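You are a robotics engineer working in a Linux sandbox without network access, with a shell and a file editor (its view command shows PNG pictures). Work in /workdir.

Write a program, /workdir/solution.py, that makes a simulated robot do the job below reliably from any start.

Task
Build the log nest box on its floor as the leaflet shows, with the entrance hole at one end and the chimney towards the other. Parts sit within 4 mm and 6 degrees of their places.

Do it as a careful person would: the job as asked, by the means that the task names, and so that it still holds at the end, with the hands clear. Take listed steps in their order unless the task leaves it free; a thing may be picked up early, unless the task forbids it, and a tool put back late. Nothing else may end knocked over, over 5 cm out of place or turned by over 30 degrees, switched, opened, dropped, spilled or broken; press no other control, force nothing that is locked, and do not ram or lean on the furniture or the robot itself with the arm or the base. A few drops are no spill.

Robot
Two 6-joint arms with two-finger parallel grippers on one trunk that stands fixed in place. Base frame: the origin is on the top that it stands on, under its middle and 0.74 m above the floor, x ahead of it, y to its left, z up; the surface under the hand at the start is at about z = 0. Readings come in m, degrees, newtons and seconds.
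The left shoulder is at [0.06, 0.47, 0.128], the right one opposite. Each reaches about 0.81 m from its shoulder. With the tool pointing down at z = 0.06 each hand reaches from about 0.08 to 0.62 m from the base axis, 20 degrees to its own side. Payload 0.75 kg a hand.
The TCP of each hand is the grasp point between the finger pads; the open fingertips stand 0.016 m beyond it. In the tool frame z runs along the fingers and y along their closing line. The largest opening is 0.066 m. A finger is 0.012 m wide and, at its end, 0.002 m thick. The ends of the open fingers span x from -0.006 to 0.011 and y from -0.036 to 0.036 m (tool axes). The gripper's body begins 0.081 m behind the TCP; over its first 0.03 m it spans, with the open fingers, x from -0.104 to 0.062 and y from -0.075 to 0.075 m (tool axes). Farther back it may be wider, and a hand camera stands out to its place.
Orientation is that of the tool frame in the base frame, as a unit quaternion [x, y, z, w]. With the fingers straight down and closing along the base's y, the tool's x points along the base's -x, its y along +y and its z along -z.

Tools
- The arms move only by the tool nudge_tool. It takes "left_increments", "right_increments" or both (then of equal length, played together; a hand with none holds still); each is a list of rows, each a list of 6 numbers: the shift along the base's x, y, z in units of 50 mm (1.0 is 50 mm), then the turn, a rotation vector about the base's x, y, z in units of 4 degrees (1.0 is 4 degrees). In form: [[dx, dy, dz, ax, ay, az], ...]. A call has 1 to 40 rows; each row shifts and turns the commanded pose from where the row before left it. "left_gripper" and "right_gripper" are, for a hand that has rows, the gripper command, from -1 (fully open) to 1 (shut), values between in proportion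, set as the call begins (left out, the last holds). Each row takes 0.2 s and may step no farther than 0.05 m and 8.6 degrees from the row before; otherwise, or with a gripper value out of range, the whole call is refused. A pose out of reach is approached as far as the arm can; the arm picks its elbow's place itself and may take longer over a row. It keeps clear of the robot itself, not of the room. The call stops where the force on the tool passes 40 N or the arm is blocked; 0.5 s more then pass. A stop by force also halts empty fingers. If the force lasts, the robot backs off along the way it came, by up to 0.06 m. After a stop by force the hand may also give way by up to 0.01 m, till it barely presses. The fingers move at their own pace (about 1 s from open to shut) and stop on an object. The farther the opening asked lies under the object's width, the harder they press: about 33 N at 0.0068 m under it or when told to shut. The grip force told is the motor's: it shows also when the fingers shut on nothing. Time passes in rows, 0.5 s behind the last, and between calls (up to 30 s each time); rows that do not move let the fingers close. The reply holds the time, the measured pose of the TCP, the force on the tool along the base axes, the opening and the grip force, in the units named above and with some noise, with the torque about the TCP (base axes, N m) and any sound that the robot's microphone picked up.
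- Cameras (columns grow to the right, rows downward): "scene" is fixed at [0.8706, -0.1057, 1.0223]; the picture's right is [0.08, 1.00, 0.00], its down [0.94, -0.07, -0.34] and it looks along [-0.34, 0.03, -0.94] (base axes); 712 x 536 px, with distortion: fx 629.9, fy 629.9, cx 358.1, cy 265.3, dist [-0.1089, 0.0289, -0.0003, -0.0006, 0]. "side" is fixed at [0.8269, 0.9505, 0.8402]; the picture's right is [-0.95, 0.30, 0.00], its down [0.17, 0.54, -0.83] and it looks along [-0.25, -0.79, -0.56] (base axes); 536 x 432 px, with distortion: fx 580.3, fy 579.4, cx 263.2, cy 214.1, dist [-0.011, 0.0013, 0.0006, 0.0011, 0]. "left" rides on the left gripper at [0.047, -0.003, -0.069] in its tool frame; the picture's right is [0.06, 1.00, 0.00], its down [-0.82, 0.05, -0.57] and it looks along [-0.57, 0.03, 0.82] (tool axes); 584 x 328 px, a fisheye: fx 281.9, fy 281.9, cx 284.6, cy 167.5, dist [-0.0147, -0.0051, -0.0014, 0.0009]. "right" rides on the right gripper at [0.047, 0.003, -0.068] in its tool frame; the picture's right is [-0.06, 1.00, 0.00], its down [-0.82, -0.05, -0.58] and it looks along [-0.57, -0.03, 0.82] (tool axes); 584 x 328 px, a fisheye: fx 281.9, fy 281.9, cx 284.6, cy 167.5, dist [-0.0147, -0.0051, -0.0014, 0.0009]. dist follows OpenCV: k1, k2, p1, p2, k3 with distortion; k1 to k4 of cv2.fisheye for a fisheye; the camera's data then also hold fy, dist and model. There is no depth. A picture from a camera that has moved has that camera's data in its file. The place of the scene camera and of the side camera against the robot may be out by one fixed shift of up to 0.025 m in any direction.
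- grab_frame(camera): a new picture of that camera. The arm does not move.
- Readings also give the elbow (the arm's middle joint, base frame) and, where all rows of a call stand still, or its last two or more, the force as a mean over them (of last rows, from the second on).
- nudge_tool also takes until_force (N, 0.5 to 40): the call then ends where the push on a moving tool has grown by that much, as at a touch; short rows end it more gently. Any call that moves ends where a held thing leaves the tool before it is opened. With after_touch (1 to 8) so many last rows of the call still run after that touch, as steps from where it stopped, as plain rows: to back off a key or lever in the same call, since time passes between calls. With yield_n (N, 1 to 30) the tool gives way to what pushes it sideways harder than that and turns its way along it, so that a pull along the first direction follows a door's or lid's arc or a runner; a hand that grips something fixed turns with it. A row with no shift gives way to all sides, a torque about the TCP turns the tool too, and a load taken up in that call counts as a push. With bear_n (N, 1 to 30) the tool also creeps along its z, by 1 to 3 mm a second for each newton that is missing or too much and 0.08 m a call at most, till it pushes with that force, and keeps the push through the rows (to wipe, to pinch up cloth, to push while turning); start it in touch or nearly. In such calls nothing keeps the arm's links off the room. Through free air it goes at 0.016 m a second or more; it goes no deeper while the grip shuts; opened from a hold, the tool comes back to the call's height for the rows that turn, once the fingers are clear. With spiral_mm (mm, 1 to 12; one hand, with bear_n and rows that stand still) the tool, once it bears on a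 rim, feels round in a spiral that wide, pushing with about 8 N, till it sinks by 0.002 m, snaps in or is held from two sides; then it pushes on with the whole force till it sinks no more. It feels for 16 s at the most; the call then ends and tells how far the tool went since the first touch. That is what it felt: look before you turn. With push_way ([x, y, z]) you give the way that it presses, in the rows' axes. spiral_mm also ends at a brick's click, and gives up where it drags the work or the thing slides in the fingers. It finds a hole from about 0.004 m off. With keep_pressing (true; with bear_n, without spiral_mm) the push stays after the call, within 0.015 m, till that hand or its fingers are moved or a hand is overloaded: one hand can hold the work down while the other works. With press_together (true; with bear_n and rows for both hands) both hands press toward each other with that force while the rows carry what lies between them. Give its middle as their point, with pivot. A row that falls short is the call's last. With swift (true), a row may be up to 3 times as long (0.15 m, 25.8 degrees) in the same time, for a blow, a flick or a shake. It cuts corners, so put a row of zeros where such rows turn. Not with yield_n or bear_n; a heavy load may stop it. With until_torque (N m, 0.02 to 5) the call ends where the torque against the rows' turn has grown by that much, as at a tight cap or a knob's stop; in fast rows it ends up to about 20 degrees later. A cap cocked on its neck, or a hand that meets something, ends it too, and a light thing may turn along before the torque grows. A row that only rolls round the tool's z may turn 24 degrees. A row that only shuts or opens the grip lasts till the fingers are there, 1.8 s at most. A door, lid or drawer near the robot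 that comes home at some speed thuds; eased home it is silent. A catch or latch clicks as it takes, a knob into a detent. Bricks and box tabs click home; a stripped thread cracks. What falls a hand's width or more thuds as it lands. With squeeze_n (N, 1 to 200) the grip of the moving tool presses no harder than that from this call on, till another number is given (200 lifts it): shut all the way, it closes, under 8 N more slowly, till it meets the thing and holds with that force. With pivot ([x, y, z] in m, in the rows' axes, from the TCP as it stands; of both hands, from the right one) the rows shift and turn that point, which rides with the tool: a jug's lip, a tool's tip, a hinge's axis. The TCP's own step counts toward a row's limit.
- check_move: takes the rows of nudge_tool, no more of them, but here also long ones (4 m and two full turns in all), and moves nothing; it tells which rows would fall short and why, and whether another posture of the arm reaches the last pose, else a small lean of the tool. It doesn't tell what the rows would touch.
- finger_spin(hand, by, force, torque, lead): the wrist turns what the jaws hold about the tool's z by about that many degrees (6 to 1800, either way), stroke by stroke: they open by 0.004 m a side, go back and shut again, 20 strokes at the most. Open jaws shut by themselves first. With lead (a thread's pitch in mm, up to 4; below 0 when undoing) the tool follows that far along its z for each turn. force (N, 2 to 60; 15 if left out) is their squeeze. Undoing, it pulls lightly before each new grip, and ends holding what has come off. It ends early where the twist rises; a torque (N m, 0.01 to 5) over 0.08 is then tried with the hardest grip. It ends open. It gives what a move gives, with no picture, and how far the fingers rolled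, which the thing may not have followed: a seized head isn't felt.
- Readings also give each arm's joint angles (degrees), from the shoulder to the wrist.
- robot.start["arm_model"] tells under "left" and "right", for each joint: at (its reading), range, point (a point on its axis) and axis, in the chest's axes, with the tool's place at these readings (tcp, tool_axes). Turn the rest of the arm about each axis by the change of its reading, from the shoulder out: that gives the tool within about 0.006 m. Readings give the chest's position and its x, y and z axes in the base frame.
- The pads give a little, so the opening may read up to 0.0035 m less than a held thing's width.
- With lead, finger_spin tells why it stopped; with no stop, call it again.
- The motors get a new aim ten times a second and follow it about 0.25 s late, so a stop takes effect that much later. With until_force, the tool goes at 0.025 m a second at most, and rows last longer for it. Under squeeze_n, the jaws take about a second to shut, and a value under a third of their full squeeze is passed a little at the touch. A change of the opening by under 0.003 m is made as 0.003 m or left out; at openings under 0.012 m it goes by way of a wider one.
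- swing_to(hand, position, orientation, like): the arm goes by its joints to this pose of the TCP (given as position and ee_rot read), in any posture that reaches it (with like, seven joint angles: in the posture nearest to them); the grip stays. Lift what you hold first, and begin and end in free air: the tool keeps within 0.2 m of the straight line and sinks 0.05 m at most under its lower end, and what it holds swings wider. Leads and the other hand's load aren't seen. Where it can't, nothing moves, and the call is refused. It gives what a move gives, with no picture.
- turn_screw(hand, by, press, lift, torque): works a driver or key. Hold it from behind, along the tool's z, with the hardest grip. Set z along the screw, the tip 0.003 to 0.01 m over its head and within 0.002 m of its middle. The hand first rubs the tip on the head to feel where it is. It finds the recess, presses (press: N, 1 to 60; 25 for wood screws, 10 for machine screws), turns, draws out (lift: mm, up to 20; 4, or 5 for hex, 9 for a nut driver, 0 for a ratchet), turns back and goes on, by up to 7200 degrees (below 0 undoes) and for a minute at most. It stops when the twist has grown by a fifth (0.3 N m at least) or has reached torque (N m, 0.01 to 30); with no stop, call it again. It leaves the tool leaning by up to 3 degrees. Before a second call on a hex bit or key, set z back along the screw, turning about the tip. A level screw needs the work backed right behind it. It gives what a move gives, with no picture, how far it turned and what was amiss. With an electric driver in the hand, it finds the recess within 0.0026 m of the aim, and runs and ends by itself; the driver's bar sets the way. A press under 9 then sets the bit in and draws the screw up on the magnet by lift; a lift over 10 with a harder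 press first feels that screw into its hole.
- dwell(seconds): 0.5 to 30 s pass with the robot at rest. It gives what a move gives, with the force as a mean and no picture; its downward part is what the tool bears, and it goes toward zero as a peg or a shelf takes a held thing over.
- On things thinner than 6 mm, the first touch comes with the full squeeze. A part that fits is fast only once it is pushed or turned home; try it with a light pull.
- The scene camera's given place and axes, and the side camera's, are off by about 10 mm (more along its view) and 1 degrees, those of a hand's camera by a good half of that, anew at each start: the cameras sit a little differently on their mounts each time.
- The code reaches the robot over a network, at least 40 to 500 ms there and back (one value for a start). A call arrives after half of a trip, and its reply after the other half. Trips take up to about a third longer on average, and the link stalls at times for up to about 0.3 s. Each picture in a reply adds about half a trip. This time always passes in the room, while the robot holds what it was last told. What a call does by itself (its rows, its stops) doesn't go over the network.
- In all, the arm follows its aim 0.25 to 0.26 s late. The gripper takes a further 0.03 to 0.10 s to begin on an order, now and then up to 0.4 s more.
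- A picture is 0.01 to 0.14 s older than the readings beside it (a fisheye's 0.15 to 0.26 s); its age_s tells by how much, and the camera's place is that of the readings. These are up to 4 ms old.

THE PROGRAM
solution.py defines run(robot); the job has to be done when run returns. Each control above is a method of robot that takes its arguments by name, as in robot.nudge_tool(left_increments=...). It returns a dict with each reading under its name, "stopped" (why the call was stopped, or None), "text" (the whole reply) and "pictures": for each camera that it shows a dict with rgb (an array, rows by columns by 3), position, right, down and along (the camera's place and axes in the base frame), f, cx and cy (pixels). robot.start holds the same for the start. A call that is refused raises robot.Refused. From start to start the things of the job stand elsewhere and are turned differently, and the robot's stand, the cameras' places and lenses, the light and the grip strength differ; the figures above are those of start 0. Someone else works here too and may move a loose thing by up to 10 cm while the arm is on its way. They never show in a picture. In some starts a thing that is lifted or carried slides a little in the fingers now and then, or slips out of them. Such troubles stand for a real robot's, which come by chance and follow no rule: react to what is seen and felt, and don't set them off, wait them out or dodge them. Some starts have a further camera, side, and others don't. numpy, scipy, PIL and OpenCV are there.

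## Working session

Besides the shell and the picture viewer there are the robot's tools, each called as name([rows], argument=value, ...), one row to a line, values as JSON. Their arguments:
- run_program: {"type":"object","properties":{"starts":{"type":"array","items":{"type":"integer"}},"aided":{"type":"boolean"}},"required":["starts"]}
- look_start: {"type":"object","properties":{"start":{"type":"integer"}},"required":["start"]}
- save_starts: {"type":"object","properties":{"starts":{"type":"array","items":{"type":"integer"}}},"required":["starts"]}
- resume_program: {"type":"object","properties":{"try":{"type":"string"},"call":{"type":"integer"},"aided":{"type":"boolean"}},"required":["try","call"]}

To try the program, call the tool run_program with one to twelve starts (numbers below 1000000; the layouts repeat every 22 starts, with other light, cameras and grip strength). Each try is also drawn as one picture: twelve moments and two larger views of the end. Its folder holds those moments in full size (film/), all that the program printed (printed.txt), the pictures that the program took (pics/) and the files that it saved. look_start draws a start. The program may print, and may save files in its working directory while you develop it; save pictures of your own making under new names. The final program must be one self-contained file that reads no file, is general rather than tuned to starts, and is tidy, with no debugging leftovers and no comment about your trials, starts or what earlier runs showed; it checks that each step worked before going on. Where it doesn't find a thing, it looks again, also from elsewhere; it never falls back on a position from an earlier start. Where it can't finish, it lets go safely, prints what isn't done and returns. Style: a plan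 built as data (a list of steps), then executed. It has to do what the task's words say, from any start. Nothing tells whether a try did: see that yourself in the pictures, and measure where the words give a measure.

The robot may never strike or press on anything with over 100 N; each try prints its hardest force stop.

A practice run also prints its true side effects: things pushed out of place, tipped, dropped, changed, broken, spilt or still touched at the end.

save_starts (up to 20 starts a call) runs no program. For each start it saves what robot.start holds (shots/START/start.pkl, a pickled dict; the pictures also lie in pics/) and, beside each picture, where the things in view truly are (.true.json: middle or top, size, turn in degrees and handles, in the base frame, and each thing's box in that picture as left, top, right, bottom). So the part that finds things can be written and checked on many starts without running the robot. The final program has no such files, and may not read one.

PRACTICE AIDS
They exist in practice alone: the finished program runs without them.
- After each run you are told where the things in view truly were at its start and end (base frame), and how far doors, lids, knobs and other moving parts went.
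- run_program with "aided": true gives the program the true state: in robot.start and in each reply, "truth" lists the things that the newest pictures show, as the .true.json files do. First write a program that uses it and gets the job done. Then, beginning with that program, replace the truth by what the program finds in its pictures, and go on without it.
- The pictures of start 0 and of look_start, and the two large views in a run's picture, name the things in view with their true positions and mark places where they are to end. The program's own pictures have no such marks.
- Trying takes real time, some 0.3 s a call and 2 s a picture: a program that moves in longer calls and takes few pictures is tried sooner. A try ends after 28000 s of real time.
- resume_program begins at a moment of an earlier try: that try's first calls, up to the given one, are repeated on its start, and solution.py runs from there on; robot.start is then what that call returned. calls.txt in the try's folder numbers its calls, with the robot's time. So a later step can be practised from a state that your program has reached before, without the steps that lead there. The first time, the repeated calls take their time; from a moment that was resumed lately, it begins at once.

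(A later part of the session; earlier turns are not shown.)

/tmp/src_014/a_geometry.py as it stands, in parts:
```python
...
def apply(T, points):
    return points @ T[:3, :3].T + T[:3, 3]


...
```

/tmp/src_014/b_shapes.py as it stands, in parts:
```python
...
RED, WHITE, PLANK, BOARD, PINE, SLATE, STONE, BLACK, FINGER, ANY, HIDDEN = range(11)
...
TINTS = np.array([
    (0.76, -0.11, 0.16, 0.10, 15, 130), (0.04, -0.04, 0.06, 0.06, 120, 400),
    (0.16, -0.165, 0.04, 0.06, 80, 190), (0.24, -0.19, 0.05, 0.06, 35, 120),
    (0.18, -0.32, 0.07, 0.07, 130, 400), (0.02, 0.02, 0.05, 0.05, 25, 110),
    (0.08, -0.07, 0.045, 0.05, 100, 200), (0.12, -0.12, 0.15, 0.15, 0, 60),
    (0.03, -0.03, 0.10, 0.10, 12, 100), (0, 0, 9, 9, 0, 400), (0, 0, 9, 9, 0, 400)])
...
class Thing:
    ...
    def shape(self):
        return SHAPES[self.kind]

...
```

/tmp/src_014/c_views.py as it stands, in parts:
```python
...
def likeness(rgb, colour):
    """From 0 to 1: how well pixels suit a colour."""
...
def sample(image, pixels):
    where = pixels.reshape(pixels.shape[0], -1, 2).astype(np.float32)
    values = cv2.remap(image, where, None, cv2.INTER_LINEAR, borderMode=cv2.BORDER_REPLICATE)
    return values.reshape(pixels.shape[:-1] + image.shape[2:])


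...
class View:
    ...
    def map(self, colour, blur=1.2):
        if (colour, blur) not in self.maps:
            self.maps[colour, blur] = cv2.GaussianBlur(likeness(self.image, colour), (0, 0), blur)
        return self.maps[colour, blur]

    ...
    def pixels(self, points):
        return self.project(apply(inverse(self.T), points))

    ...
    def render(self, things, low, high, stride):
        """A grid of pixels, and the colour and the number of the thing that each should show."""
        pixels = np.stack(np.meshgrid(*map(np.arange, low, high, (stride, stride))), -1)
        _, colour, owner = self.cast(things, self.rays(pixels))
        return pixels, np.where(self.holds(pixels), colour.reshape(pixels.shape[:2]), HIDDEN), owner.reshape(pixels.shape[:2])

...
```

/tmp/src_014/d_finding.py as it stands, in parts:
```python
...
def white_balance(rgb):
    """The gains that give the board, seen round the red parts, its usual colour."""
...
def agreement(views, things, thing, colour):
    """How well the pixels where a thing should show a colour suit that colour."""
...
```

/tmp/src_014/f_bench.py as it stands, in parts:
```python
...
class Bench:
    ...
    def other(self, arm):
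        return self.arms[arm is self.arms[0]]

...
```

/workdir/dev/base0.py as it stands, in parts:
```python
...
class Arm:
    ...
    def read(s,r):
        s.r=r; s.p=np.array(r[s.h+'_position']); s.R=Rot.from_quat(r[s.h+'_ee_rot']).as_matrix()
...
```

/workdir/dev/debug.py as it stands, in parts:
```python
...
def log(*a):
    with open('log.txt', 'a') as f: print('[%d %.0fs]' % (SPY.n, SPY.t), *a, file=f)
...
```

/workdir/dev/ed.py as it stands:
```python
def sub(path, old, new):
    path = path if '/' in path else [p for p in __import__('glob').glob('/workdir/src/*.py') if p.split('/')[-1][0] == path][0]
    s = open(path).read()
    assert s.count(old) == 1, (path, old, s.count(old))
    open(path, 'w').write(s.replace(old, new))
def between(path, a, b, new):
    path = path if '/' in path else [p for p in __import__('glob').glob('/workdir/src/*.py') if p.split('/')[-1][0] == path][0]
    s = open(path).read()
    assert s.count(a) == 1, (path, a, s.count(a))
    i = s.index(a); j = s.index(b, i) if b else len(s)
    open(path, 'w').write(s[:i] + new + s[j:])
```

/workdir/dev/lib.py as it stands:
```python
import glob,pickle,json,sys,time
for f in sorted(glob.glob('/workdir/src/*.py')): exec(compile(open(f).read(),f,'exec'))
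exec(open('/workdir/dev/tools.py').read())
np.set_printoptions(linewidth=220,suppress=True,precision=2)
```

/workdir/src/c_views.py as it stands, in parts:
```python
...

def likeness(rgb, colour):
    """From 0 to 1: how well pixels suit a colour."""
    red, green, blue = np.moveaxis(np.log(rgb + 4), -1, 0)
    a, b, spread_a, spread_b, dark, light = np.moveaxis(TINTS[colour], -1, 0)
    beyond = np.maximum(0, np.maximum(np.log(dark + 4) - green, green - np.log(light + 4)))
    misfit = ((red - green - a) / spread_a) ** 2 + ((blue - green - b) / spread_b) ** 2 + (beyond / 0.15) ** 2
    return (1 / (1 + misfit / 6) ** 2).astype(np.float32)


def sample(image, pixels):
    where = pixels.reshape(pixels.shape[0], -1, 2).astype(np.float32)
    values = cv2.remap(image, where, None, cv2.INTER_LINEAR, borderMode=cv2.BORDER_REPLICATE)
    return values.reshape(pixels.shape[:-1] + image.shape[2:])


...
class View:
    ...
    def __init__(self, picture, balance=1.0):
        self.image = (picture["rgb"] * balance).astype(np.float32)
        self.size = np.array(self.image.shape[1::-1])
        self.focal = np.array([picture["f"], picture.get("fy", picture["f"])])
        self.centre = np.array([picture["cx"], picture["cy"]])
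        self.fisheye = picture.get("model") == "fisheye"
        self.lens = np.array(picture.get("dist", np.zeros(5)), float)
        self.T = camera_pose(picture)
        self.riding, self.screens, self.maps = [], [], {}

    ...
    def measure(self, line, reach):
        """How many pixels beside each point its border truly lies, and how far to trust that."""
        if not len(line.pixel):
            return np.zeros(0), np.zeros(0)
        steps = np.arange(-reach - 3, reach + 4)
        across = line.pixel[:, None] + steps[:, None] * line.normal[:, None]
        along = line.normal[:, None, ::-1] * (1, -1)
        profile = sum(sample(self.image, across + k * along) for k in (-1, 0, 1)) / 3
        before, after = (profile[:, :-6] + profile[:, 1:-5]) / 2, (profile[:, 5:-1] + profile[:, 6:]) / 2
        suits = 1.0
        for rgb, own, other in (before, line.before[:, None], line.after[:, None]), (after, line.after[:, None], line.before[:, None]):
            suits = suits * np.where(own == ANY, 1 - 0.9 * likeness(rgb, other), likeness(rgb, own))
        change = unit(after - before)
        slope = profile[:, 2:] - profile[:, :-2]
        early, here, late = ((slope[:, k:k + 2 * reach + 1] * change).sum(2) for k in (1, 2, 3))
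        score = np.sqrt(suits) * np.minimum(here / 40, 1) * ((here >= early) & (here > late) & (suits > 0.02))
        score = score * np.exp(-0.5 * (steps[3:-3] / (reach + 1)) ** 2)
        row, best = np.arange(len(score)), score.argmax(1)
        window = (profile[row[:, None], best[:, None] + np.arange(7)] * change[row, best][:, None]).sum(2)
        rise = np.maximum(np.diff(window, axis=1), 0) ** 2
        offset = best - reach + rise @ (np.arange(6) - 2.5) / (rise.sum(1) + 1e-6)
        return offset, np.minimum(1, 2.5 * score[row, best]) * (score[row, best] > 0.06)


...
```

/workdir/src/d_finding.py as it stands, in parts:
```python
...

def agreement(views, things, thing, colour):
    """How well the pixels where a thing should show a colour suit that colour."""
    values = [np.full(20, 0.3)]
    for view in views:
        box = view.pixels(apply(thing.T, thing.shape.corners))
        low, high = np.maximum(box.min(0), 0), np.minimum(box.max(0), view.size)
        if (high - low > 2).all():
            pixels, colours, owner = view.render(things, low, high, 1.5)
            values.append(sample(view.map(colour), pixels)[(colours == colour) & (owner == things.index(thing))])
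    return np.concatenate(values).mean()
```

```bash
cd /workdir; cat src/h_*.py; 
```

```text
# ---------------------------------------------------------------- the plan, as the leaflet shows it

@dataclass(eq=False)
class Step:
    """One part, its pose on the floor (x along the sills, towards the chimney) and the stage that it rests on."""
    stage: int
    kind: str
    place: np.ndarray
    on: int


SILL, COURSE, WALL = 18 * MM, 12 * MM, 56 * MM
EAVES = SILL + 6 * COURSE
ACROSS = turn("z", 90)

FOUNDATION = Step(1, "floor", np.eye(4), 0)
PLAN = [Step(1 + course, "log", shift(z=SILL + course * COURSE) @ turn("z", 90 * (course % 2)) @ shift(y=side * WALL), course)
        for course in range(1, 7) for side in (1, -1)] + [
    Step(8, "entrance gable", shift(-WALL, 0, EAVES) @ ACROSS, 7),
    Step(8, "plain gable", shift(WALL, 0, EAVES) @ ACROSS, 7),
    Step(9, "ridge pole", shift(z=EAVES + 67.5 * MM), 8),
    Step(10, "roof", shift(z=EAVES + 16 * MM), 8),
    Step(11, "chimney", shift(40.2 * MM, 0, EAVES + 127.6 * MM), 10),
]

# The turns that leave a part looking the same, and where it meets the parts below.
HALF_TURNS = [np.eye(4), turn("z", 180)]
TWINS = {"roof": [np.eye(4)], "chimney": [turn("z", 90 * k) @ turn("x", flip) for k in range(4) for flip in (0, 180)]}
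JOINTS = np.array([(-WALL, 0, 0), (WALL, 0, 0)])

# How high over its seat a part waits, and the heights by which it goes down (mm). Where it lands on a rim it is rubbed round.
DESCENTS = {"log": (13, 0), "plain gable": (14, 0), "entrance gable": (14, 0),
            "ridge pole": (22, 9, 0), "roof": (22, 0), "chimney": (24, 11, 0)}
RUB = [shift()] + [shift(*turn("z", degrees)[:2, 0] * radius * MM) for radius, step in ((1.7, 60), (3.1, 36)) for degrees in range(0, 360, step)]

TAKING = np.repeat([1.0 * MM, 1.2 * DEG], 3)
SEATING = np.array([0.5 * MM, 0.5 * MM, 0.5 * MM, 1.0 * DEG, 1.0 * DEG, 0.4 * DEG])
RUBBING = SEATING * (1, 1, 1, 3, 3, 1)
MOST_SETBACKS = 12


def twins(kind, T):
    return [T @ twin for twin in TWINS.get(kind, HALF_TURNS)]


def nearest_twin(thing, T):
    """Of the poses in which a thing looks the same as it does now, the one nearest to T."""
    return min(twins(thing.kind, thing.T), key=lambda twin: distance(twin, T)[1])


def misfit(thing, seat):
    """How far a part is off its seat at each of its two joints: along, across and upwards."""
    joints = JOINTS * (0.2 if thing.kind == "chimney" else 1)
    return apply(inverse(seat) @ nearest_twin(thing, seat), joints) - joints


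def squared(grip, grasp):
    """A thing's pose in the tool's frame once the pads have turned it parallel to themselves and centred it."""
    spot, normal = apply(grip @ grasp.squared, PINCH), (grip @ grasp.squared)[:3, 1]
    turned = moved(pose(spot), [0, 0, 0, *np.cross(normal, (0, 1, 0))]) @ pose(-spot) @ grip
    return shift(y=-spot[1]) @ turned


# ---------------------------------------------------------------- carrying it out

class Builder:
    def __init__(self, robot):
        self.bench = Bench(robot)
        self.done, self.tries = {}, collections.Counter()

    def prepare(self):
        """Finds everything, tells the gables and the roof's ends apart, and settles which way round the box is built."""
        bench = self.bench
        bench.survey()
        floor = bench.the("floor")
        gables = [thing for thing in bench.things if thing.kind == "plain gable"]
        max(gables, key=lambda gable: bench.shows(bench.album, gable, WHITE, kind="entrance gable")).kind = "entrance gable"
        bench.turn_roof(bench.album)
        shoulder = bench.nearest_first(bench.the("chimney").middle)[0].shoulder
        floor.T = max(twins("floor", floor.T), key=lambda T: T[:3, 0] @ (shoulder - floor.middle))
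        bench.built[floor] = None
        self.done[FOUNDATION] = floor

    def seat(self, step):
        """Where the part belongs on the parts below it as they truly lie, drawn a little towards its place on the floor."""
        floor, pull = self.bench.the("floor"), (4 if step.kind == "roof" else 0.4) * MM
        joints = []
        for joint in apply(step.place, JOINTS):
            below = min((old for old in self.done if old.stage == step.on), key=lambda old: np.linalg.norm(old.place[:3, 3] - joint))
            actual = apply(nearest_twin(self.done[below], floor.T @ below.place) @ inverse(below.place), joint)
            joints.append(actual + np.clip(apply(floor.T, joint) - actual, -pull, pull))
        T = floor.T @ step.place
        return moved(pose(np.mean(joints, axis=0), T[:3, :3]), [0, 0, 0, *np.cross(T[:3, 0], unit(joints[1] - joints[0]))])

    def places(self, step):
        return twins(step.kind, self.seat(step))

    def sits(self, step, thing, tolerance):
        """Whether a part is down in its seat and that near to its place on the floor."""
        place = self.bench.the("floor").T @ step.place
        off = misfit(thing, place)
        return (thing in self.bench.built and np.linalg.norm(off[:, :2].mean(0)) < tolerance and np.abs(off[:, 2]).max() < 3.5 * MM
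                and distance(nearest_twin(thing, place), place)[1] < 5)

    def level(self, step, thing):
        """Takes a seated part to lie level at the height of its place."""
        floor = self.bench.the("floor")
        on_floor = levelled(inverse(floor.T) @ nearest_twin(thing, floor.T @ step.place))
        thing.T = floor.T @ shift(z=step.place[2, 3] - on_floor[2, 3]) @ on_floor

    # -- handling one part

    def watch(self, arm, q, subjects):
        """Sends the other hand to where its camera best shows the load in that posture, the subjects below it and the floor."""
        bench, watcher, floor = self.bench, self.bench.other(arm), self.bench.the("floor")
        load = Thing(arm.load.kind, arm.tool(q) @ arm.grip)
        things = bench.lying() + [load]
        working = [part for height in (0, 70 * MM) for part in arm.body(arm.raised(q, height))] + [load]
        view = copy.copy(bench.album[-1])
        view.riding, view.screens = gripper(inverse(watcher.mount), FULL_WIDTH)[:2], arm.body(q)
        prior = np.linalg.inv(spread(3, 2))

        def blur(posture):
            if clearance(watcher.body(posture, FULL_WIDTH), working, 50 * MM) < 49 * MM:
                return np.inf
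            view.T = watcher.tool(posture) @ watcher.mount
            line = view.outline(things, 8, list(dict.fromkeys([load, floor, *subjects])))
            J = np.hstack([line.pull, np.cross(line.point - load.T[:3, 3], line.pull)])
            parts = (J[np.isin(line.owner, [things.index(thing) for thing in group])] for group in ([load], subjects, [floor]))
            doubt = sum(share * np.linalg.inv(part.T @ part + prior) for share, part in zip((1, 1, 0.5), parts))
            return np.sqrt(np.diag(doubt) @ SEATING ** -2) + 0.1 * watcher.strain(posture)

        options = [posture for point in (load.middle, (load.middle + floor.middle) / 2)
                   for posture in bench.viewpoints(watcher, point, (0.17, 0.23, 0.3, 0.38), (15, 30, 45), 30 * MM)]
        best = min(options, key=blur, default=None)
        if best is None or blur(best) == np.inf:
            bench.park(watcher)
            return []
        if blur(watcher.q) > 1.15 * blur(best):
            if bench.apart(watcher, best) < 35 * MM:
                bench.travel(arm, arm.raised(q, 60 * MM))
            bench.travel(watcher, best, FULL_WIDTH)
        return [watcher]

    def take(self, arm, thing, grasp, opening):
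        """Grips a thing, be it lying or held by the other hand."""
        bench, giver = self.bench, self.bench.holder(thing)
        eyes = [arm] + [giver] * bool(giver)
        bench.travel(arm, arm.raised(arm.joints_for(thing.T @ grasp.T), 55 * MM), opening)
        if abs(arm.width - opening) > 4 * MM:
            arm.set_opening(opening)
        start = thing.T
        for _ in range(5):
            poor = bench.look(*eyes)[thing].poor
            if poor and thing.T is start and thing in bench.loose():
                bench.lose(thing)
            if poor or distance(thing.T, start)[0] > 15 * MM:
                raise Trouble(f"the {thing.kind} is not where it was")
            T = thing.T @ grasp.T
            if not giver and Router(bench, thing).squeeze(arm, thing.T, grasp.T, opening) == np.inf:
                raise Trouble(f"the way to the {thing.kind} is no longer free")
            if arm.poise(T, apply(T, PINCH), TAKING, 26 * MM) < 5 * MM:
                break
        for _ in range(3):
            if abs(arm.tool()[2, 3] - T[2, 3]) > 1.5 * MM:
                arm.descend(T, apply(T, PINCH), TAKING, 0.3)
        if arm.tool()[2, 3] - T[2, 3] > 4 * MM:
            raise Trouble(f"the fingers met something on their way to the {thing.kind}")
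        arm.set_opening(0)
        if not -5 * MM < arm.width - grasp.thickness < 7 * MM:
            arm.set_opening(opening)
            raise Trouble(f"the fingers missed the {thing.kind}")
        if giver:
            giver.set_opening(min(giver.thickness + 20 * MM, FULL_WIDTH))
            giver.load = None
        arm.load, arm.grip, arm.thickness = thing, inverse(arm.tool()) @ thing.T, grasp.thickness
        if arm.width < grasp.thickness:
            arm.grip = squared(arm.grip, grasp)
        bench.unbuild(thing)
        if giver:
            giver.move(giver.withdrawn(55 * MM), pace=0.5)
            bench.park(giver, False)
        else:
            arm.move(arm.raised(arm.q, 50 * MM), pace=0.5)
        self.check_load(arm)

    def check_load(self, arm, *watchers):
        if arm.has_lost_load() or self.bench.look(arm, *watchers)[arm.load].poor:
            raise Trouble(f"the {arm.load.kind} is no longer held as it was")

    def let_go(self, arm):
        """Opens the hand and lifts it clear."""
        arm.load.doubt = JUST_LET_GO
        arm.load = None
        arm.set_opening(min(arm.thickness + 10 * MM, FULL_WIDTH))
        arm.move(arm.withdrawn(55 * MM), pace=0.5)

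    def lower(self, arm, T):
        """Lowers the load by the shoulder until it bears lightly at that pose."""
        arm.descend(shift(z=-1.5 * MM) @ T @ inverse(arm.grip), T[:3, 3], SEATING, 0.15)

    def rub(self, arm, T):
        """Rubs the load round on a rim until it sinks towards that pose. Tells how far aside it did, or None."""
        rim = arm.load.T[2, 3]
        for aside in RUB:
            arm.descend(shift(z=-1.5 * MM) @ aside @ T @ inverse(arm.grip), T[:3, 3], RUBBING, 0.15, True)
            if arm.load.T[2, 3] < rim - 2.7 * MM or arm.has_lost_load():
                return aside
        return None

    def bring_down(self, arm, place, heights, watchers):
        """Lowers the load from height to height. Tells whether it is seen to be down."""
        def is_down(T):
            self.check_load(arm, *watchers)
            return misfit(arm.load, T)[:, 2].max() < 3.5 * MM

        for height in heights:
            goal = shift(z=height * MM) @ place
            self.lower(arm, goal)
            if not is_down(goal):
                aside = self.rub(arm, goal)
                if aside is None or not is_down(goal):
                    return False
                place = aside @ place
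        return True

    def centre(self, arm, step, watchers):
        """Pushes a seated load, within the play of the joints below it, towards its place on the floor."""
        for attempt in range(3):
            place = min(twins(step.kind, self.bench.the("floor").T @ step.place), key=lambda T: distance(T, arm.load.T)[1])
            off = misfit(arm.load, place)[:, :2].mean(0)
            if np.linalg.norm(off) < 1.2 * MM:
                break
            beyond = shift(*np.clip(-0.5 * attempt * off, -2 * MM, 2 * MM), -0.5 * MM)
            arm.descend(place @ beyond @ inverse(arm.grip), place[:3, 3], RUBBING, 0.15, True)
            self.check_load(arm, *watchers)

    def set_in(self, arm, step, place):
        """Sets the arm's load in its seat, and lets go once it is seen to be down."""
        bench, thing = self.bench, arm.load
        hover, heights = DESCENTS[thing.kind][0] * MM, DESCENTS[thing.kind][1:]
        q = arm.joints_for(place @ inverse(arm.grip))
        below = [part for old, part in self.done.items() if old.stage >= step.on - 1 or step.kind == "roof"]
        watchers = self.watch(arm, arm.raised(q, hover), below)
        bench.travel(arm, arm.raised(q, hover + 25 * MM), make_room=not watchers)
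        for _ in range(4):
            for _ in range(5):
                self.check_load(arm, *watchers)
                place = min(self.places(step), key=lambda T: distance(T, thing.T)[1])
                if arm.poise(place @ inverse(arm.grip), place[:3, 3], SEATING, hover) < 3 * MM:
                    break
            if self.bring_down(arm, place, heights, watchers):
                self.centre(arm, step, watchers)
                bench.built[thing] = next(part for old, part in self.done.items() if old.stage == step.on)
                self.done[step] = thing
                self.let_go(arm)
                bench.look(arm, *watchers)
                return
            arm.move(arm.raised(arm.q, hover), pace=0.3)
        raise Trouble(f"the {thing.kind} does not go down into its place")

    def put_down(self, arm, away_from=None):
        """Lays the arm's load on a free spot of the board."""
        bench = self.bench
        at = Router(bench, arm.load).spot(arm, away_from)
        if at is None:
            raise Trouble(f"there is no room to put the {arm.load.kind} down")
        bench.travel(arm, arm.raised(arm.joints_for(at @ inverse(arm.grip)), 35 * MM))
        bench.look(arm)
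        arm.poise(at @ inverse(arm.grip), at[:3, 3], TAKING, 12 * MM)
        self.lower(arm, at)
        self.let_go(arm)
        bench.look(arm)

    def pick(self, router, choice):
        (arm, grasp), thing = choice, router.thing
        self.bench.failures.append((thing, arm, thing.T @ grasp.T))
        self.take(arm, thing, grasp, router.opening(arm, grasp)[1])
        self.bench.failures.pop()
        return arm

    def clear_away(self, thing):
        router = Router(self.bench, thing)
        choice = router.any_grasp()
        if choice is None:
            raise Trouble(f"the {thing.kind} is in the way and cannot be taken")
        origin = thing.middle
        self.put_down(self.pick(router, choice), origin)

    # -- one step of the plan

    def fetch(self, step, parts):
        """Takes up one of the parts, or else clears away a thing that hinders. Tells which arm holds the part."""
        bench, places = self.bench, self.places(step)
        routers = [Router(bench, thing, places) for thing in parts]
        if routers[0].place_is_open():
            for routes in (Router.direct, Router.relay), (Router.any_grasp,):
                for router, route in itertools.product(routers, routes):
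                    choice = route(router)
                    if choice:
                        return self.pick(router, choice)
        for thing in parts:
            near = sorted(bench.loose(), key=lambda other: min(clearance([other], [Thing(thing.kind, T)], 0.2) for T in (thing.T, places[0])))
            for other in near[:6]:
                router = Router(bench, thing, places, other)
                if other is not thing and router.place_is_open() and router.any_grasp() and Router(bench, other).any_grasp():
                    return self.clear_away(other)
        raise Trouble(f"no {step.kind} can be brought to its place")

    def deliver(self, step, arm):
        """Gets a held part into its seat: at once, by way of the other hand, or else puts it down to take it anew."""
        bench = self.bench
        for _ in range(3):
            router, taker = Router(bench, arm.load, self.places(step)), bench.other(arm)
            cost, place = router.ends(arm, inverse(arm.grip), arm.thickness)
            grasp = None if cost < 6 else router.taker(arm, inverse(arm.grip), arm.thickness, min(cost, 12))[1]
            at = grasp and router.meeting(arm, grasp)
            if at is None:
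                break
            bench.travel(arm, arm.joints_for(at @ inverse(arm.grip)))
            self.check_load(arm)
            self.take(taker, arm.load, grasp, grasp.thickness + 24 * MM)
            arm = taker
        if cost < 12:
            self.set_in(arm, step, place)
        else:
            self.put_down(arm)

    def carry_out(self, step):
        """Makes one move towards the step. Parts nearest to the box go first, while its walls are low."""
        bench = self.bench
        arm = next((arm for arm in bench.arms if arm.load), None)
        strays = sorted((thing for thing in bench.built if thing not in self.done.values()), key=lambda thing: -thing.T[2, 3])
        if arm and (strays or arm.load.kind != step.kind):
            return self.put_down(arm)
        if len(strays) > 1 or strays and strays[0].kind != step.kind:
            return self.clear_away(strays[0])
        if not arm:
            parts = strays or [thing for thing in bench.loose() if thing.kind == step.kind]
            if not parts:
                return bench.hunt(step.kind)
            arm = self.fetch(step, sorted(parts, key=lambda thing: np.linalg.norm(thing.middle - bench.the("floor").middle)))
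        if arm:
            self.deliver(step, arm)

    # -- the whole job

    def review(self):
        """Looks over the bench, and strikes off each top part that is not in its seat. Tells which steps are left."""
        bench, top = self.bench, max(step.stage for step in self.done)
        bench.covered = {thing for step, thing in self.done.items() if FOUNDATION.stage < step.stage < top}
        bench.glance()
        bench.inspect()
        for step, thing in list(self.done.items())[1:]:
            if step.stage < top or self.sits(step, thing, (2.4 + 0.4 * self.tries[step]) * MM):
                self.level(step, thing)
            else:
                del self.done[step]
        return [step for step in PLAN if step not in self.done]

    def recover(self):
        """After a mishap: notes what was dropped, and gets the hands clear of the work."""
        bench = self.bench
        for arm in sorted(bench.arms, key=lambda arm: arm.load is not None):
            if arm.has_lost_load():
                bench.lose(arm.load)
                arm.load = None
            if not arm.load and arm.width < 32 * MM:
                arm.set_opening(max(arm.width + 10 * MM, 25 * MM))
            if bench.room(arm, arm.q) < 20 * MM:
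                arm.move(arm.raised(arm.q, 50 * MM) if arm.load else arm.withdrawn(55 * MM), pace=0.4)
        for arm in bench.arms:
            if not arm.load:
                bench.park(arm, False)

    def build(self):
        """Works through the plan until it is done or one step has failed too often. Tells which steps are left."""
        tries, troubled = self.tries, False
        left = list(PLAN)
        while left and tries[left[0]] < MOST_SETBACKS:
            try:
                if troubled:
                    self.recover()
                troubled = False
                left = self.review()
                if left:
                    tries[left[0]] += 1
                    self.carry_out(left[0])
            except Trouble as trouble:
                print(f"Stage {left[0].stage}: {trouble}.")
                tries[left[0]] += troubled
                troubled = True
        return left


def run(robot):
    builder = Builder(robot)
    builder.prepare()
    left = builder.build()
    for arm in builder.bench.arms:
        builder.bench.park(arm)
    print("left", len(left))
```

```bash
cd /workdir; ls dev; cat dev/debug.py; cat dev/mk.sh; cat dev/ed.py; cat dev/f.sh; cat dev/replay.py
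```

```text
ba.py
base0.py
base1.py
cams0.pkl
cams5.pkl
debug.py
dims.py
ed.py
f.sh
fake.py
fing.pkl
fing2.pkl
kin0.py
lib.py
links.py
mk.sh
mont.py
ov.py
replay.py
sh2.py
shape.pkl
show.py
snap.py
startcams.pkl
t1.py
t10.py
t11.py
t12.py
t13.py
t14.py
t2.py
t3.py
t4.py
t5.py
t6.py
t7.py
t8.py
t9.py
tools.py
tr.sh
u1.py
u2.py
u3.py
u4.py
u5.py
u6.py
u7.py
u8.py
u9.py
up.py
v1.py
v2.py
v3.py
v4.py
v5.py
v6.py
v7.py
v8.py
v9.py
vis0.py
w1.py
w2.py
w3.py
w4.py
x1.py
x2.py
x3.py
x4.py
y1.py
y2.py
y3.py
y4.py


# ================================================================ development only
import pickle, time, traceback, os
np.set_printoptions(linewidth=220, suppress=True, precision=1)
TRUTH = {}
class Spy:
    def __init__(s, robot):
        s.robot, s.start, s.Refused, s.n, s.tape, s.t = robot, robot.start, robot.Refused, 0, [], 0
        s.truth = robot.start.get('truth')
    def __getattr__(s, name):
        def call(**k):
            r = getattr(s.robot, name)(**k); s.n += 1; s.t = r.get('time', s.t)
            if r.get('truth'): s.truth = r['truth']
            q = {a: b for a, b in r.items() if a != 'text'}
            if q.get('pictures'): q['pictures'] = {c: {**p, 'rgb': None} for c, p in q['pictures'].items()}
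            s.tape.append((name, k, q))
            if r.get('stopped'): log('STOPPED', r['stopped'], r['text'][:300])
            return r
        return call
SPY = None
def log(*a):
    with open('log.txt', 'a') as f: print('[%d %.0fs]' % (SPY.n, SPY.t), *a, file=f)
_adjust = Bench.adjust
def adjust(self, views):
    pred = {a: v.T for a, v in views.items()}; grips = {a: a.grip for a in views if a.load}; old = {t: t.T for t in self.things}
    t = time.process_time(); sup = _adjust(self, views)
    s = ''
    for a, v in views.items():
        s += ' %s %d/%d d%s' % (a.side[0], sup[v].found, sup[v].expected, six(gap(v.T @ inverse(a.mount), pred[a] @ inverse(a.mount))))
        if a in grips: s += ' load %d/%d g%s' % (sup[a.load].found, sup[a.load].expected, six(gap(a.grip, grips[a])))
    if self.the('floor'): s += ' floor %d/%d' % (sup[self.the('floor')].found, sup[self.the('floor')].expected)
    for th in self.things:
        if sup[th].poor: s += ' POOR %s %d/%d w%.2f' % (th.kind, sup[th].found, sup[th].expected, sup[th].weakest)
        elif not self.holder(th) and distance(th.T, old[th])[0] > .003: s += ' MOVED %s %s' % (th.kind, six(gap(th.T, old[th])))
    log('look', s, '%.1fs' % (time.process_time() - t))
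    os.makedirs('ov', exist_ok=True); k = len(os.listdir('ov'))
    cv2.imwrite('ov/%04d_%02d.jpg' % (SPY.n, k % 100), np.hstack([overlay(v, self.things, 1.)[::-1, ::-1] for v in views.values()]))
    return sup
Bench.adjust = adjust
_move = Arm.move
def move(self, *goals, **k):
    q0 = self.q; _move(self, *goals, **k)
    log('  move', self.side[0], len(goals), np.array2string((goals[-1] - q0) / DEG, precision=1), 'err', np.array2string((self.q - goals[-1]) / DEG, precision=2))
Arm.move = move
def traced(cls, name):
    f = getattr(cls, name, None)
    if f is None: return
    def g(self, *a, **k):
        log('>', name, *[getattr(x, 'side', None) or getattr(x, 'kind', None) or (x if isinstance(x, str) else '') for x in a]); return f(self, *a, **k)
    setattr(cls, name, g)
for n in 'lose calibrate park peer hunt'.split(): traced(Bench, n)
_glance = Bench.glance
def glance(self, camera='scene'):
    old = {t: t.T for t in self.things}; _glance(self, camera)
    log('glance', camera, *['%s %s %s' % ('NEW' if t not in old else 'RELOCATED', t.kind, t.T[:3, 3] * 1e3) for t in self.things if t not in old or t.T is not old[t]], *['MISSING %s' % k for k in self.missing if self.missing[k]])
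Bench.glance = glance
def report(bench, only=None):
    if not SPY.truth: return
    tr = truth_things(SPY.truth); f = bench.the('floor'); tf = [t for t in tr if t.kind == 'floor']
    if not tf: return
    F = min((tf[0].T, tf[0].T @ turn('z', 180)), key=lambda T: distance(T, f.T)[1])
    for t in tr:
        c = [x for x in bench.things if x.kind[-3:] == t.kind[-3:]]
        if not c: continue
        rel = inverse(F) @ t.T
        if np.abs(rel[:2, 3]).max() > .075: continue
        x = min(c, key=lambda x: np.linalg.norm((inverse(f.T) @ x.T - rel)[:3, 3])); e = inverse(f.T) @ x.T
        if only in (None, x): log('   truth', t.kind, rel[:3, 3] * 1e3, t.raw['tilt'], 'est err', six(min((gap(e @ turn('z', a), rel) for a in (0, 180)), key=lambda g: abs(g[5]))))
for n in 'take set_in put_down let_go watch clear_away recover centre'.split(): traced(Builder, n)
_misfit = misfit
def misfit(thing, seat):
    m = _misfit(thing, seat)
    if thing not in BUILDER.done.values() or np.abs(m).max() > .002: log('misfit', thing.kind, m.mean(0) * 1e3, 'dz %.1f' % ((m[0, 2] - m[1, 2]) * 1e3))
    return m
_init = Builder.__init__
def init(self, robot):
    global BUILDER
    BUILDER = self; _init(self, robot)
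Builder.__init__ = init
_open = Arm.set_opening
def set_opening(self, opening, **k):
    _open(self, opening, **k); log('  opening', self.side[0], '%.1f -> %.1f' % (opening * 1e3, self.width * 1e3))
Arm.set_opening = set_opening
_lower = Builder.lower
def lower(self, arm, T):
    offs = lambda: np.array2string(((apply(arm.load.T, JOINTS) - apply(T, JOINTS)) @ T[:3, :3] * 1e3).ravel(), precision=1)
    a = offs(); _lower(self, arm, T); log('LOWER', arm.load.kind, a, '->', offs())
Builder.lower = lower
_rub = Builder.rub
def rub(self, arm, T):
    n = SPY.n; z = arm.load.T[2, 3]; r = _rub(self, arm, T); log('RUB', arm.load.kind, SPY.n - n, None if r is None else r[:2, 3] * 1e3, 'sank %.1f' % ((z - arm.load.T[2, 3]) * 1e3)); return r
Builder.rub = rub
_carry = Builder.carry_out
def carry_out(self, step):
    log('=== STEP', step.stage, step.kind, step.place[:3, 3] * 1e3); t = time.process_time()
    try: _carry(self, step)
    except Trouble as e: log('TROUBLE', e); raise
    log('=== END', step in self.done, 'cpu %.0f' % (time.process_time() - t))
    if SPY.truth and step in self.done:
        SPY.grab_frame(camera='scene'); report(self.bench, self.done[step])
    pickle.dump((SPY.start, SPY.tape), open('tape.pkl', 'wb'))
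Builder.carry_out = carry_out
_run = run
def run(robot):
    global SPY
    SPY = Spy(robot)
    try: _run(SPY); SPY.grab_frame(camera='scene'); report(BUILDER.bench)
    except Exception: print(traceback.format_exc()[-900:]); log(traceback.format_exc())
    pickle.dump((robot.start, SPY.tape), open('tape.pkl', 'wb'))
#!/bin/bash
# mk.sh [final | extra.py]
cd /workdir
if [ "$1" = final ]; then cat src/*.py > solution.py; else cat src/*.py > solution.py; echo >> solution.py; cat dev/tools.py $1 dev/debug.py >> solution.py; fi
python3 -m py_compile solution.py && wc -l solution.py
def sub(path, old, new):
    path = path if '/' in path else [p for p in __import__('glob').glob('/workdir/src/*.py') if p.split('/')[-1][0] == path][0]
    s = open(path).read()
    assert s.count(old) == 1, (path, old, s.count(old))
    open(path, 'w').write(s.replace(old, new))
def between(path, a, b, new):
    path = path if '/' in path else [p for p in __import__('glob').glob('/workdir/src/*.py') if p.split('/')[-1][0] == path][0]
    s = open(path).read()
    assert s.count(a) == 1, (path, a, s.count(a))
    i = s.index(a); j = s.index(b, i) if b else len(s)
    open(path, 'w').write(s[:i] + new + s[j:])
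f () 
{ 
    awk -v a=$2 -v b=$3 '{n=substr($1,2)+0; if(n>=a&&n<=b)print}' runs/$1/log.txt
}
g(){ f $@ | grep -v "  move" | cut -c1-${W:-210}; }
exec(open('/workdir/dev/lib.py').read())
class End(BaseException): pass
class Replay:
    class Refused(Exception): pass
    def __init__(s,d,stop=1e9):
        s.d=d; s.start,s.tape=pickle.load(open(d+'/tape.pkl','rb')); s.n=0; s.stop=stop; s.files=sorted((f for f in glob.glob(d+'/pics/*.png') if '/000_' not in f),key=lambda f:int(f.split('/')[-1].split('_')[0])); s.k=0
    def __getattr__(s,name):
        def call(**k):
            if s.n>=min(len(s.tape),s.stop): raise End()
            n,k0,r=s.tape[s.n]; s.n+=1
            if n!=name or k.get('camera')!=k0.get('camera'): raise End(f'diverged at {s.n}: {n} {name}')
            r=dict(r)
            if r.get('pictures'): r['pictures']={c:{**p,'rgb':cv2.imread(s.files[s.k])[...,::-1]} for c,p in r['pictures'].items()}; s.k+=1
            return r
        return call
```

```bash
cd /workdir; cat dev/y2.py dev/y3.py dev/y4.py dev/u8.py; cat dev/tr.sh; df -h /workdir | tail -1; ls runs | wc -l
```

```text
exec(open('/workdir/dev/replay.py').read())
d=sys.argv[1]; r=Replay(d); B=Builder(r); b=B.bench
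_refine=refine
def refine(views,known,thing,board):
    s=_refine(views,known,thing,board)
    if thing.kind==sys.argv[2]: print(thing.T[:3,3],'share %.2f'%s.share,s.found,s.expected,'agree %.2f'%agreement(views,known+[thing],thing,PINE))
    return s
_s=sightings
def sightings(view,known,kind,*a):
    for s,T in _s(view,known,kind,*a):
        if kind==sys.argv[2]: print('  cand %.2f'%s,T[:2,3])
        yield s,T
fv=b.fixed_view; V=[]
b.fixed_view=lambda c:(V.append(fv(c)),V[-1])[1]
def stop(arm): raise End()
b.calibrate=stop
try: b.survey()
except End: pass
cv2.imwrite('v/a.png',overlay(V[0],b.things,2))
exec(open('/workdir/dev/lib.py').read())
np.set_printoptions(precision=2)
for d in sorted(glob.glob('shots/*'),key=lambda s:int(s.split('/')[1])):
    st=pickle.load(open(d+'/start.pkl','rb')); p=st['pictures']['scene']; rgb=p['rgb']; bal=white_balance(rgb)
    tr=json.load(open(d+'/pics/000_scene.true.json'))['things']
    t=[t for t in tr if t['name']=='ridge pole']
    if not t: continue
    l,tp,r,b=map(int,t[0]['box']); c=rgb[tp:b,l:r].reshape(-1,3).astype(float)
    v=c*bal; m=(v[:,1]>130)&(v[:,2]<.92*v[:,1])
    if m.sum()<10: continue
    x=np.median(c[m],0); y=np.log(x*bal+4)
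    print(d[6:],bal,x,'%.2f %.2f'%(y[0]-y[1],y[2]-y[1]),'like %.2f'%likeness(np.float32(c[m]*bal),PINE).mean(), 'white %.2f %.2f'%(np.log(bal[0]/bal[1]),np.log(bal[2]/bal[1])))
exec(open('/workdir/dev/replay.py').read())
ims=[]
for d in sys.argv[1:]:
    r=Replay(d); B=Builder(r); b=B.bench; b.survey()
    tr=[t for t in truth_things(r.start['truth']) if t.kind=='entrance gable']
    for g in [t for t in b.things if 'gable' in t.kind]:
        v=replace(g,kind='entrance gable'); th=[v if o is g else o for o in b.things]; red=[]; wh=[]
        for view in b.album:
            box = view.pixels(apply(v.T, v.shape.corners)); low, high = np.maximum(box.min(0), 0), np.minimum(box.max(0), view.size)
            if (high - low > 2).all():
                px,c,o=view.render(th,low,high,1.5); m=(c==WHITE)&(o==th.index(v))
                red.append(sample(view.map(RED),px)[m]); wh.append(sample(view.map(WHITE),px)[m])
        red,wh=np.concatenate(red),np.concatenate(wh)
        print(d,'ENTR' if np.linalg.norm(g.middle-tr[0].middle)<.04 else 'plain',len(red),'red %.2f white %.2f'%(red.mean(),wh.mean()),flush=True)
# dry run of the planner with perfect perception
exec(open('/workdir/dev/fake.py').read())
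import traceback
class Good: poor=False; good=True; expected=100
def dry(n,verbose):
    r=Fake(n); B=Builder(r); b=B.bench
    for a in b.arms: a.sag_and_play=lambda q:(0,0); a.aim=a.inverse_kinematics(r.T[a.side]); a.learn_drag=lambda *k:None
    def survey():
        b.first_sight()
        raw=json.load(open(f'shots/{n}/pics/000_scene.true.json'))['things']
        tr=truth_things(raw); f=[t for t in tr if t.kind=='floor'][0]; d=f.T[:3,3]-b.the('floor').T[:3,3]
        keep=[t for t in b.things if t.kind in('board','leaflet','roof','chimney') or n==20 and 'gable' in t.kind]
        if n==20: tr=[t for t in tr if 'gable' not in t.kind]
        for t in keep: t.T=shift(d[0],d[1])@t.T
        for t in tr:
            if 'gable' in t.kind: t.kind='plain gable'
        b.things=keep+tr; b.album=[View(r.start['pictures']['scene'],b.balance['scene']),View(r.start['pictures']['left'])]; b.album[0].T=shift(d[0],d[1])@b.fixed['scene']
        for k in b.missing: b.missing[k]=0
        for arm in b.arms: arm.move(arm.raised(arm.q, 80 * MM), b.parked(arm), opening=FULL_WIDTH)
    b.survey=survey; b.glance=lambda:None; b.inspect=lambda:None
    class S(dict):
        def __missing__(s,k): return Good
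    b.look=lambda *a:S()
    so=Arm.set_opening
    tk=B.take; out=[]; cnt=collections.Counter()
    def take(arm,thing,g,op):
        arm.set_opening=lambda w,**k:so(arm,w or g.thickness-.002); p=apply(g.T,PINCH); z=g.T[:3,2]; cnt['hand' if b.holder(thing) else 'pick']+=1
        out.append('%s%s%s(%d,%d) o%d l%d c%d w%d'%('>' if b.holder(thing) else '',arm.side[0].upper(),thing.kind[:3],*thing.T[:2,3]*1e3,p[0]*1e3,round(np.arctan2(z[0],-z[2])/DEG),round(np.arcsin(z[1])/DEG),op*1e3)); tk(arm,thing,g,op)
    B.take=take
    B.lower=lambda arm,T:arm.move(arm.joints_for(T@inverse(arm.grip)))
    co=B.carry_out
    def carry(st):
        t1=time.time()
        try: co(st)
        except Trouble as e:
            cnt['trouble']+=1
            print(n,'TROUBLE',st.stage,e,out[-2:],[f.name for f in traceback.extract_tb(e.__traceback__)][1:])
            if cnt['trouble']>1: raise KeyboardInterrupt
            raise
        if verbose: print(st.stage,st in B.done,out,'%.1fs'%(time.time()-t1),r.n,int(r.t)); out.clear()
    B.carry_out=carry
    t=time.time(); left='?'
    B.prepare()
    try: left=len(B.build())
    except KeyboardInterrupt: pass
    print(n,'left',left,dict(cnt),'cpu %.0f'%(time.time()-t),'sim',int(r.t),flush=True); return B
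for n in sys.argv[1:]: B=dry(int(n),len(sys.argv)==2)
#!/bin/bash
# one-line digests of runs
for d in "$@"; do echo "== $d  steps $(grep -c '=== STEP' $d/log.txt) lowers $(grep -c LOWER $d/log.txt) rubs $(grep -c RUB $d/log.txt) failedrubs $(grep RUB $d/log.txt | grep -c None) takes $(grep -c '> take' $d/log.txt)"
grep -E "TROUBLE|glance .+ .+|> (lose|hunt|follow|clear|put_down)|END False|Error" $d/log.txt | cut -c1-130; done
/dev/vda        252G  4.4G   77G   6% /
38
```

```bash
cd /workdir; ls runs | tr '\n' ' '; echo; for d in runs/*; do [ -f $d/log.txt ] && { n=$(grep -c STOPPED $d/log.txt); t=$(grep -c '> take' $d/log.txt); echo "$d takes $t stops $n"; grep STOPPED $d/log.txt | cut -c1-110; }; done | tail -70; cat dev/lib.py dev/tools.py dev/fake.py
```

```text
003_start0 004_start0 005_start10 005_start13 005_start2 005_start21 005_start22 005_start7 006_start7 007_start0 008_start0 008_start20 008_start8 009_start0 009_start1 010_start0 011_start0 011_start5 012_start0 012_start12 012_start20 012_start3 013_start11 013_start16 013_start25 013_start34 013_start4 013_start42 013_start6 013_start9 014_start14 014_start15 014_start16 014_start17 014_start20 014_start34 014_start42 014_start6 
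runs/008_start0 takes 0 stops 0
runs/008_start20 takes 0 stops 0
runs/008_start8 takes 0 stops 0
runs/009_start0 takes 7 stops 0
runs/009_start1 takes 6 stops 0
runs/010_start0 takes 0 stops 0
runs/011_start0 takes 2 stops 0
runs/011_start5 takes 0 stops 1
[23 89s] STOPPED stopped in row 13 (right hand): the arm was blocked (upper arm on something outside); the com
runs/012_start0 takes 25 stops 0
runs/012_start12 takes 27 stops 0
runs/012_start20 takes 15 stops 0
runs/012_start3 takes 17 stops 0
runs/013_start11 takes 21 stops 0
runs/013_start16 takes 23 stops 0
runs/013_start25 takes 20 stops 0
runs/013_start34 takes 20 stops 0
runs/013_start4 takes 28 stops 1
[162 311s] STOPPED stopped in row 7 (right hand): the held thing left the tool; the commanded pose is now the 
runs/013_start42 takes 17 stops 4
[275 457s] STOPPED stopped in row 7 (right hand): the held thing left the tool; the commanded pose is now the 
[369 632s] STOPPED stopped in row 5 (right hand): the held thing left the tool; the commanded pose is now the 
[433 730s] STOPPED stopped in row 8 (left hand): the force on the tool passed its limit at 51 N (the readings 
[434 736s] STOPPED stopped in row 24 (left hand): the arm was blocked (upper arm on something outside); the co
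runs/013_start6 takes 20 stops 0
runs/013_start9 takes 22 stops 0
runs/014_start14 takes 19 stops 0
runs/014_start15 takes 21 stops 0
runs/014_start16 takes 2 stops 0
runs/014_start17 takes 24 stops 0
runs/014_start20 takes 25 stops 0
runs/014_start34 takes 21 stops 0
runs/014_start42 takes 30 stops 1
[489 834s] STOPPED stopped in row 11 (right hand): the held thing left the tool; the commanded pose is now the
runs/014_start6 takes 19 stops 2
[126 219s] STOPPED stopped in row 7 (right hand): the held thing left the tool; the commanded pose is now the 
[494 790s] STOPPED stopped in row 7 (left hand): the held thing left the tool; the commanded pose is now the m
import glob,pickle,json,sys,time
for f in sorted(glob.glob('/workdir/src/*.py')): exec(compile(open(f).read(),f,'exec'))
exec(open('/workdir/dev/tools.py').read())
np.set_printoptions(linewidth=220,suppress=True,precision=2)
KIND={'nest box floor':'floor','notched log':'log'}
def truth_things(lst):
    out=[]
    for t in lst:
        k=KIND.get(t['name'],t['name'])
        if k not in SHAPES: continue
        T=pose(t['centre'])@turn('z',t['yaw']+(90 if k in('floor','ridge pole') else 0))
        if k=='floor': T=T@shift(z=-.015)
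        if 'gable' in k: T[2,3]=t['foot_top_z'][0]
        out.append(Thing(k,T)); out[-1].raw=t
    return out
def overlay(view,things,scale=1.5,reach=2,gamma=.7,blind=None):
    im=(255*np.clip(view.image[...,::-1]/255,0,1)**gamma).astype(np.uint8); im=cv2.resize(im,None,fx=scale,fy=scale,interpolation=cv2.INTER_CUBIC)
    if things:
        L=view.outline(things,3,None,*([blind] if blind else [])); o,t=view.measure(L,reach)
        for p,a,b in zip(L.pixel,o,t): cv2.circle(im,tuple(np.round(((p+.5)*scale-.5)*16).astype(int)),10,(0,255,0) if b>0 and abs(a)<1.2 else (255,255,0) if b>0 else (255,0,255),-1,cv2.LINE_AA,4)
    return im
def tile(ims,nc,path='/workdir/v/a.png'):
    h=max(i.shape[0] for i in ims); w=max(i.shape[1] for i in ims); ims=[np.pad(i,((0,h-i.shape[0]),(0,w-i.shape[1]),(0,0))) for i in ims]
    while len(ims)%nc: ims.append(ims[0]*0)
    cv2.imwrite(path,np.vstack([np.hstack(ims[i:i+nc]) for i in range(0,len(ims),nc)]))
def six(g): return g*([1e3]*3+[1/DEG]*3)
# kinematic stand-in for planner tests: no pictures
exec(open('/workdir/dev/lib.py').read())
class Fake:
    class Refused(Exception): pass
    def __init__(s,n):
        s.start=pickle.load(open(f'/workdir/shots/{n}/start.pkl','rb')); s.r=dict(s.start); s.n=0; s.t=0
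        s.T={h:pose(s.r[h+'_position'],Rotation.from_quat(s.r[h+'_ee_rot']).as_matrix()) for h in('left','right')}
        s.arm={h:Arm(s,h) for h in s.T}
    def nudge_tool(s,**k):
        s.n+=1
        for h in s.T:
            for row in k.get(h+'_increments',[]):
                row=np.array(row); assert np.linalg.norm(row[:3])<=1 and np.linalg.norm(row[3:])*4<=8.6; s.T[h]=moved(s.T[h],row*np.repeat([.05,4*DEG],3)); s.t+=.2
            s.r[h+'_position']=s.T[h][:3,3]; s.r[h+'_ee_rot']=Rotation.from_matrix(s.T[h][:3,:3]).as_quat()
            a=s.arm[h]; s.r[h+'_joint angles']=np.insert((a.inverse_kinematics(s.T[h])-a.zeros)*a.signs/DEG,2,0)
            if h+'_gripper' in k: s.r[h+'_width']=.033*(1-k[h+'_gripper'])
        s.t+=.5
        return s.r
    def grab_frame(s,camera): return s.start
```

```bash
cd /workdir; export OMP_NUM_THREADS=1; cat > /tmp/e1.py <<'EOF'
exec(open('dev/ed.py').read())
between('c','def likeness(rgb, colour):','def sample(','''def likeness(rgb, colour, shade=1.0):
    """From 0 to 1: how well pixels suit a colour, which may lie in shade with that share of the light."""
    red, green, blue = np.moveaxis(np.log(rgb + 4), -1, 0)
    a, b, spread_a, spread_b, dark, light = np.moveaxis(TINTS[colour], -1, 0)
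    lit, shaded = (np.maximum(0, np.maximum(np.log(dark * share + 4) - green, green - np.log(light + 4))) / 0.15 for share in (1, shade))
    misfit = ((red - green - a) / spread_a) ** 2 + ((blue - green - b) / spread_b) ** 2 + np.minimum(lit ** 2, 2 + shaded ** 2)
    return (1 / (1 + misfit / 6) ** 2).astype(np.float32)


def developed(rgb, balance):
    """The balanced picture, with burnt-out reds and greens raised as far as the blue beside them suggests."""
    red, green, blue = np.moveaxis(rgb * balance, -1, 0)
    burnt, warmth = np.clip((rgb - 220.0) / 20, 0, 1), np.maximum(1, (green + 1) / (blue + 1))
    green = green * warmth ** (0.35 * burnt[..., 1])
    return np.float32(np.dstack([red + burnt[..., 0] * np.maximum(0, green * warmth ** 0.6 - red), green, blue]))


''')
sub('c','self.image = (picture["rgb"] * balance).astype(np.float32)','self.image = developed(picture["rgb"], balance)')
sub('c','1 - 0.9 * likeness(rgb, other), likeness(rgb, own))','1 - 0.9 * likeness(rgb, other), likeness(rgb, own, 0.3))')
between('d','def agreement(',None,'''def preference(views, known, thing, rival=None):
    """From -1 to 1: how much better the pictures suit a thing than a rival, or nothing, where the two would look different."""
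    values = [np.zeros(20)]
    for view in views:
        box = view.pixels(np.vstack([apply(each.T, each.shape.corners) for each in (thing, rival) if each]))
        low, high = np.maximum(box.min(0), 0), np.minimum(box.max(0), view.size)
        if (high - low > 2).all():
            stride = max(1.5, np.sqrt(np.prod(high - low) / 3000))
            (pixels, own, _), (_, other, _) = (view.render(known + [each] * bool(each), low, high, stride) for each in (thing, rival))
            differ = (own != other) & (own != HIDDEN) & (other != HIDDEN)
            rgb = sample(view.image, pixels)[differ]
            suits = [np.where(colours == ANY, 0.35, likeness(rgb, colours, 0.3)) for colours in (own[differ], other[differ])]
            values.append(suits[0] - suits[1])
    return np.concatenate(values).mean()
''')
EOF
python3 /tmp/e1.py; cat > dev/y3.py <<'EOF'
exec(open('/workdir/dev/lib.py').read())
np.set_printoptions(precision=2)
for d in sorted(glob.glob('shots/*'),key=lambda s:int(s.split('/')[1])):
    st=pickle.load(open(d+'/start.pkl','rb')); p=st['pictures']['scene']; rgb=p['rgb']; bal=white_balance(rgb)
    tr=json.load(open(d+'/pics/000_scene.true.json'))['things']
    t=[t for t in tr if t['name']=='ridge pole']
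    if not t: continue
    l,tp,r,b=map(int,t[0]['box']); c=rgb[tp:b,l:r].reshape(-1,3).astype(float); e=developed(rgb,bal)[tp:b,l:r].reshape(-1,3)
    v=c*bal; m=(v[:,1]>130)&(v[:,2]<.92*v[:,1])
    if m.sum()<10: continue
    x=np.median(c[m],0)
    print(d[6:],x,'like %.2f -> %.2f'%(likeness(np.float32(c[m]*bal),PINE).mean(),likeness(e[m],PINE).mean()),end=' | ')
EOF
python3 dev/y3.py
```

```text
0 [224. 193. 145.] like 0.87 -> 0.86 | 1 [251. 217. 166.] like 0.90 -> 0.92 | 2 [199. 167. 123.] like 0.81 -> 0.81 | 3 [248. 200. 148.] like 0.87 -> 0.88 | 4 [254.  211.5 153. ] like 0.70 -> 0.85 | 5 [249. 236. 184.] like 0.54 -> 0.86 | 6 [227. 192. 141.] like 0.88 -> 0.89 | 7 [228. 180. 121.] like 0.87 -> 0.87 | 8 [212.  177.5 129. ] like 0.80 -> 0.80 | 9 [254. 226. 171.] like 0.87 -> 0.77 | 10 [227. 184. 132.] like 0.79 -> 0.79 | 11 [255. 255. 230.] like 0.37 -> 0.59 | 12 [239. 193. 138.] like 0.68 -> 0.78 | 13 [239.  210.  156.5] like 0.71 -> 0.86 | 14 [255. 255. 208.] like 0.32 -> 0.63 | 15 [242. 216. 160.] like 0.62 -> 0.81 | 16 [215. 169. 118.] like 0.82 -> 0.82 | 17 [250. 226. 174.] like 0.80 -> 0.91 | 18 [253. 228. 168.] like 0.61 -> 0.87 | 19 [239.  191.  133.5] like 0.73 -> 0.78 | 20 [255. 206. 144.] like 0.69 -> 0.88 | 21 [239.  197.  137.5] like 0.87 -> 0.88 | 22 [255. 213. 144.] like 0.62 -> 0.77 | 23 [243. 224. 172.] like 0.47 -> 0.75 | 24 [244. 193. 135.] like 0.84 -> 0.84 | 25 [250. 201. 136.] like 0.85 -> 0.86 | 26 [255. 231. 175.] like 0.67 -> 0.67 | 27 [255. 245. 197.] like 0.34 -> 0.77 | 28 [243. 200. 144.] like 0.91 -> 0.92 | 29 [235. 191. 139.] like 0.82 -> 0.82 | 30 [253. 221. 164.] like 0.81 -> 0.90 | 31 [236. 221. 169.] like 0.62 -> 0.81 | 32 [252. 212. 151.] like 0.85 -> 0.86 | 33 [246. 210. 152.] like 0.81 -> 0.88 | 34 [255. 245. 181.] like 0.56 ->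 0.72 | 35 [254. 198. 141.] like 0.83 -> 0.89 | 36 [246. 216. 162.] like 0.77 -> 0.89 | 37 [239. 228. 176.] like 0.76 -> 0.91 | 38 [255. 230. 167.] like 0.43 -> 0.75 | 39 [211. 188. 135.] like 0.82 -> 0.82 | 
```

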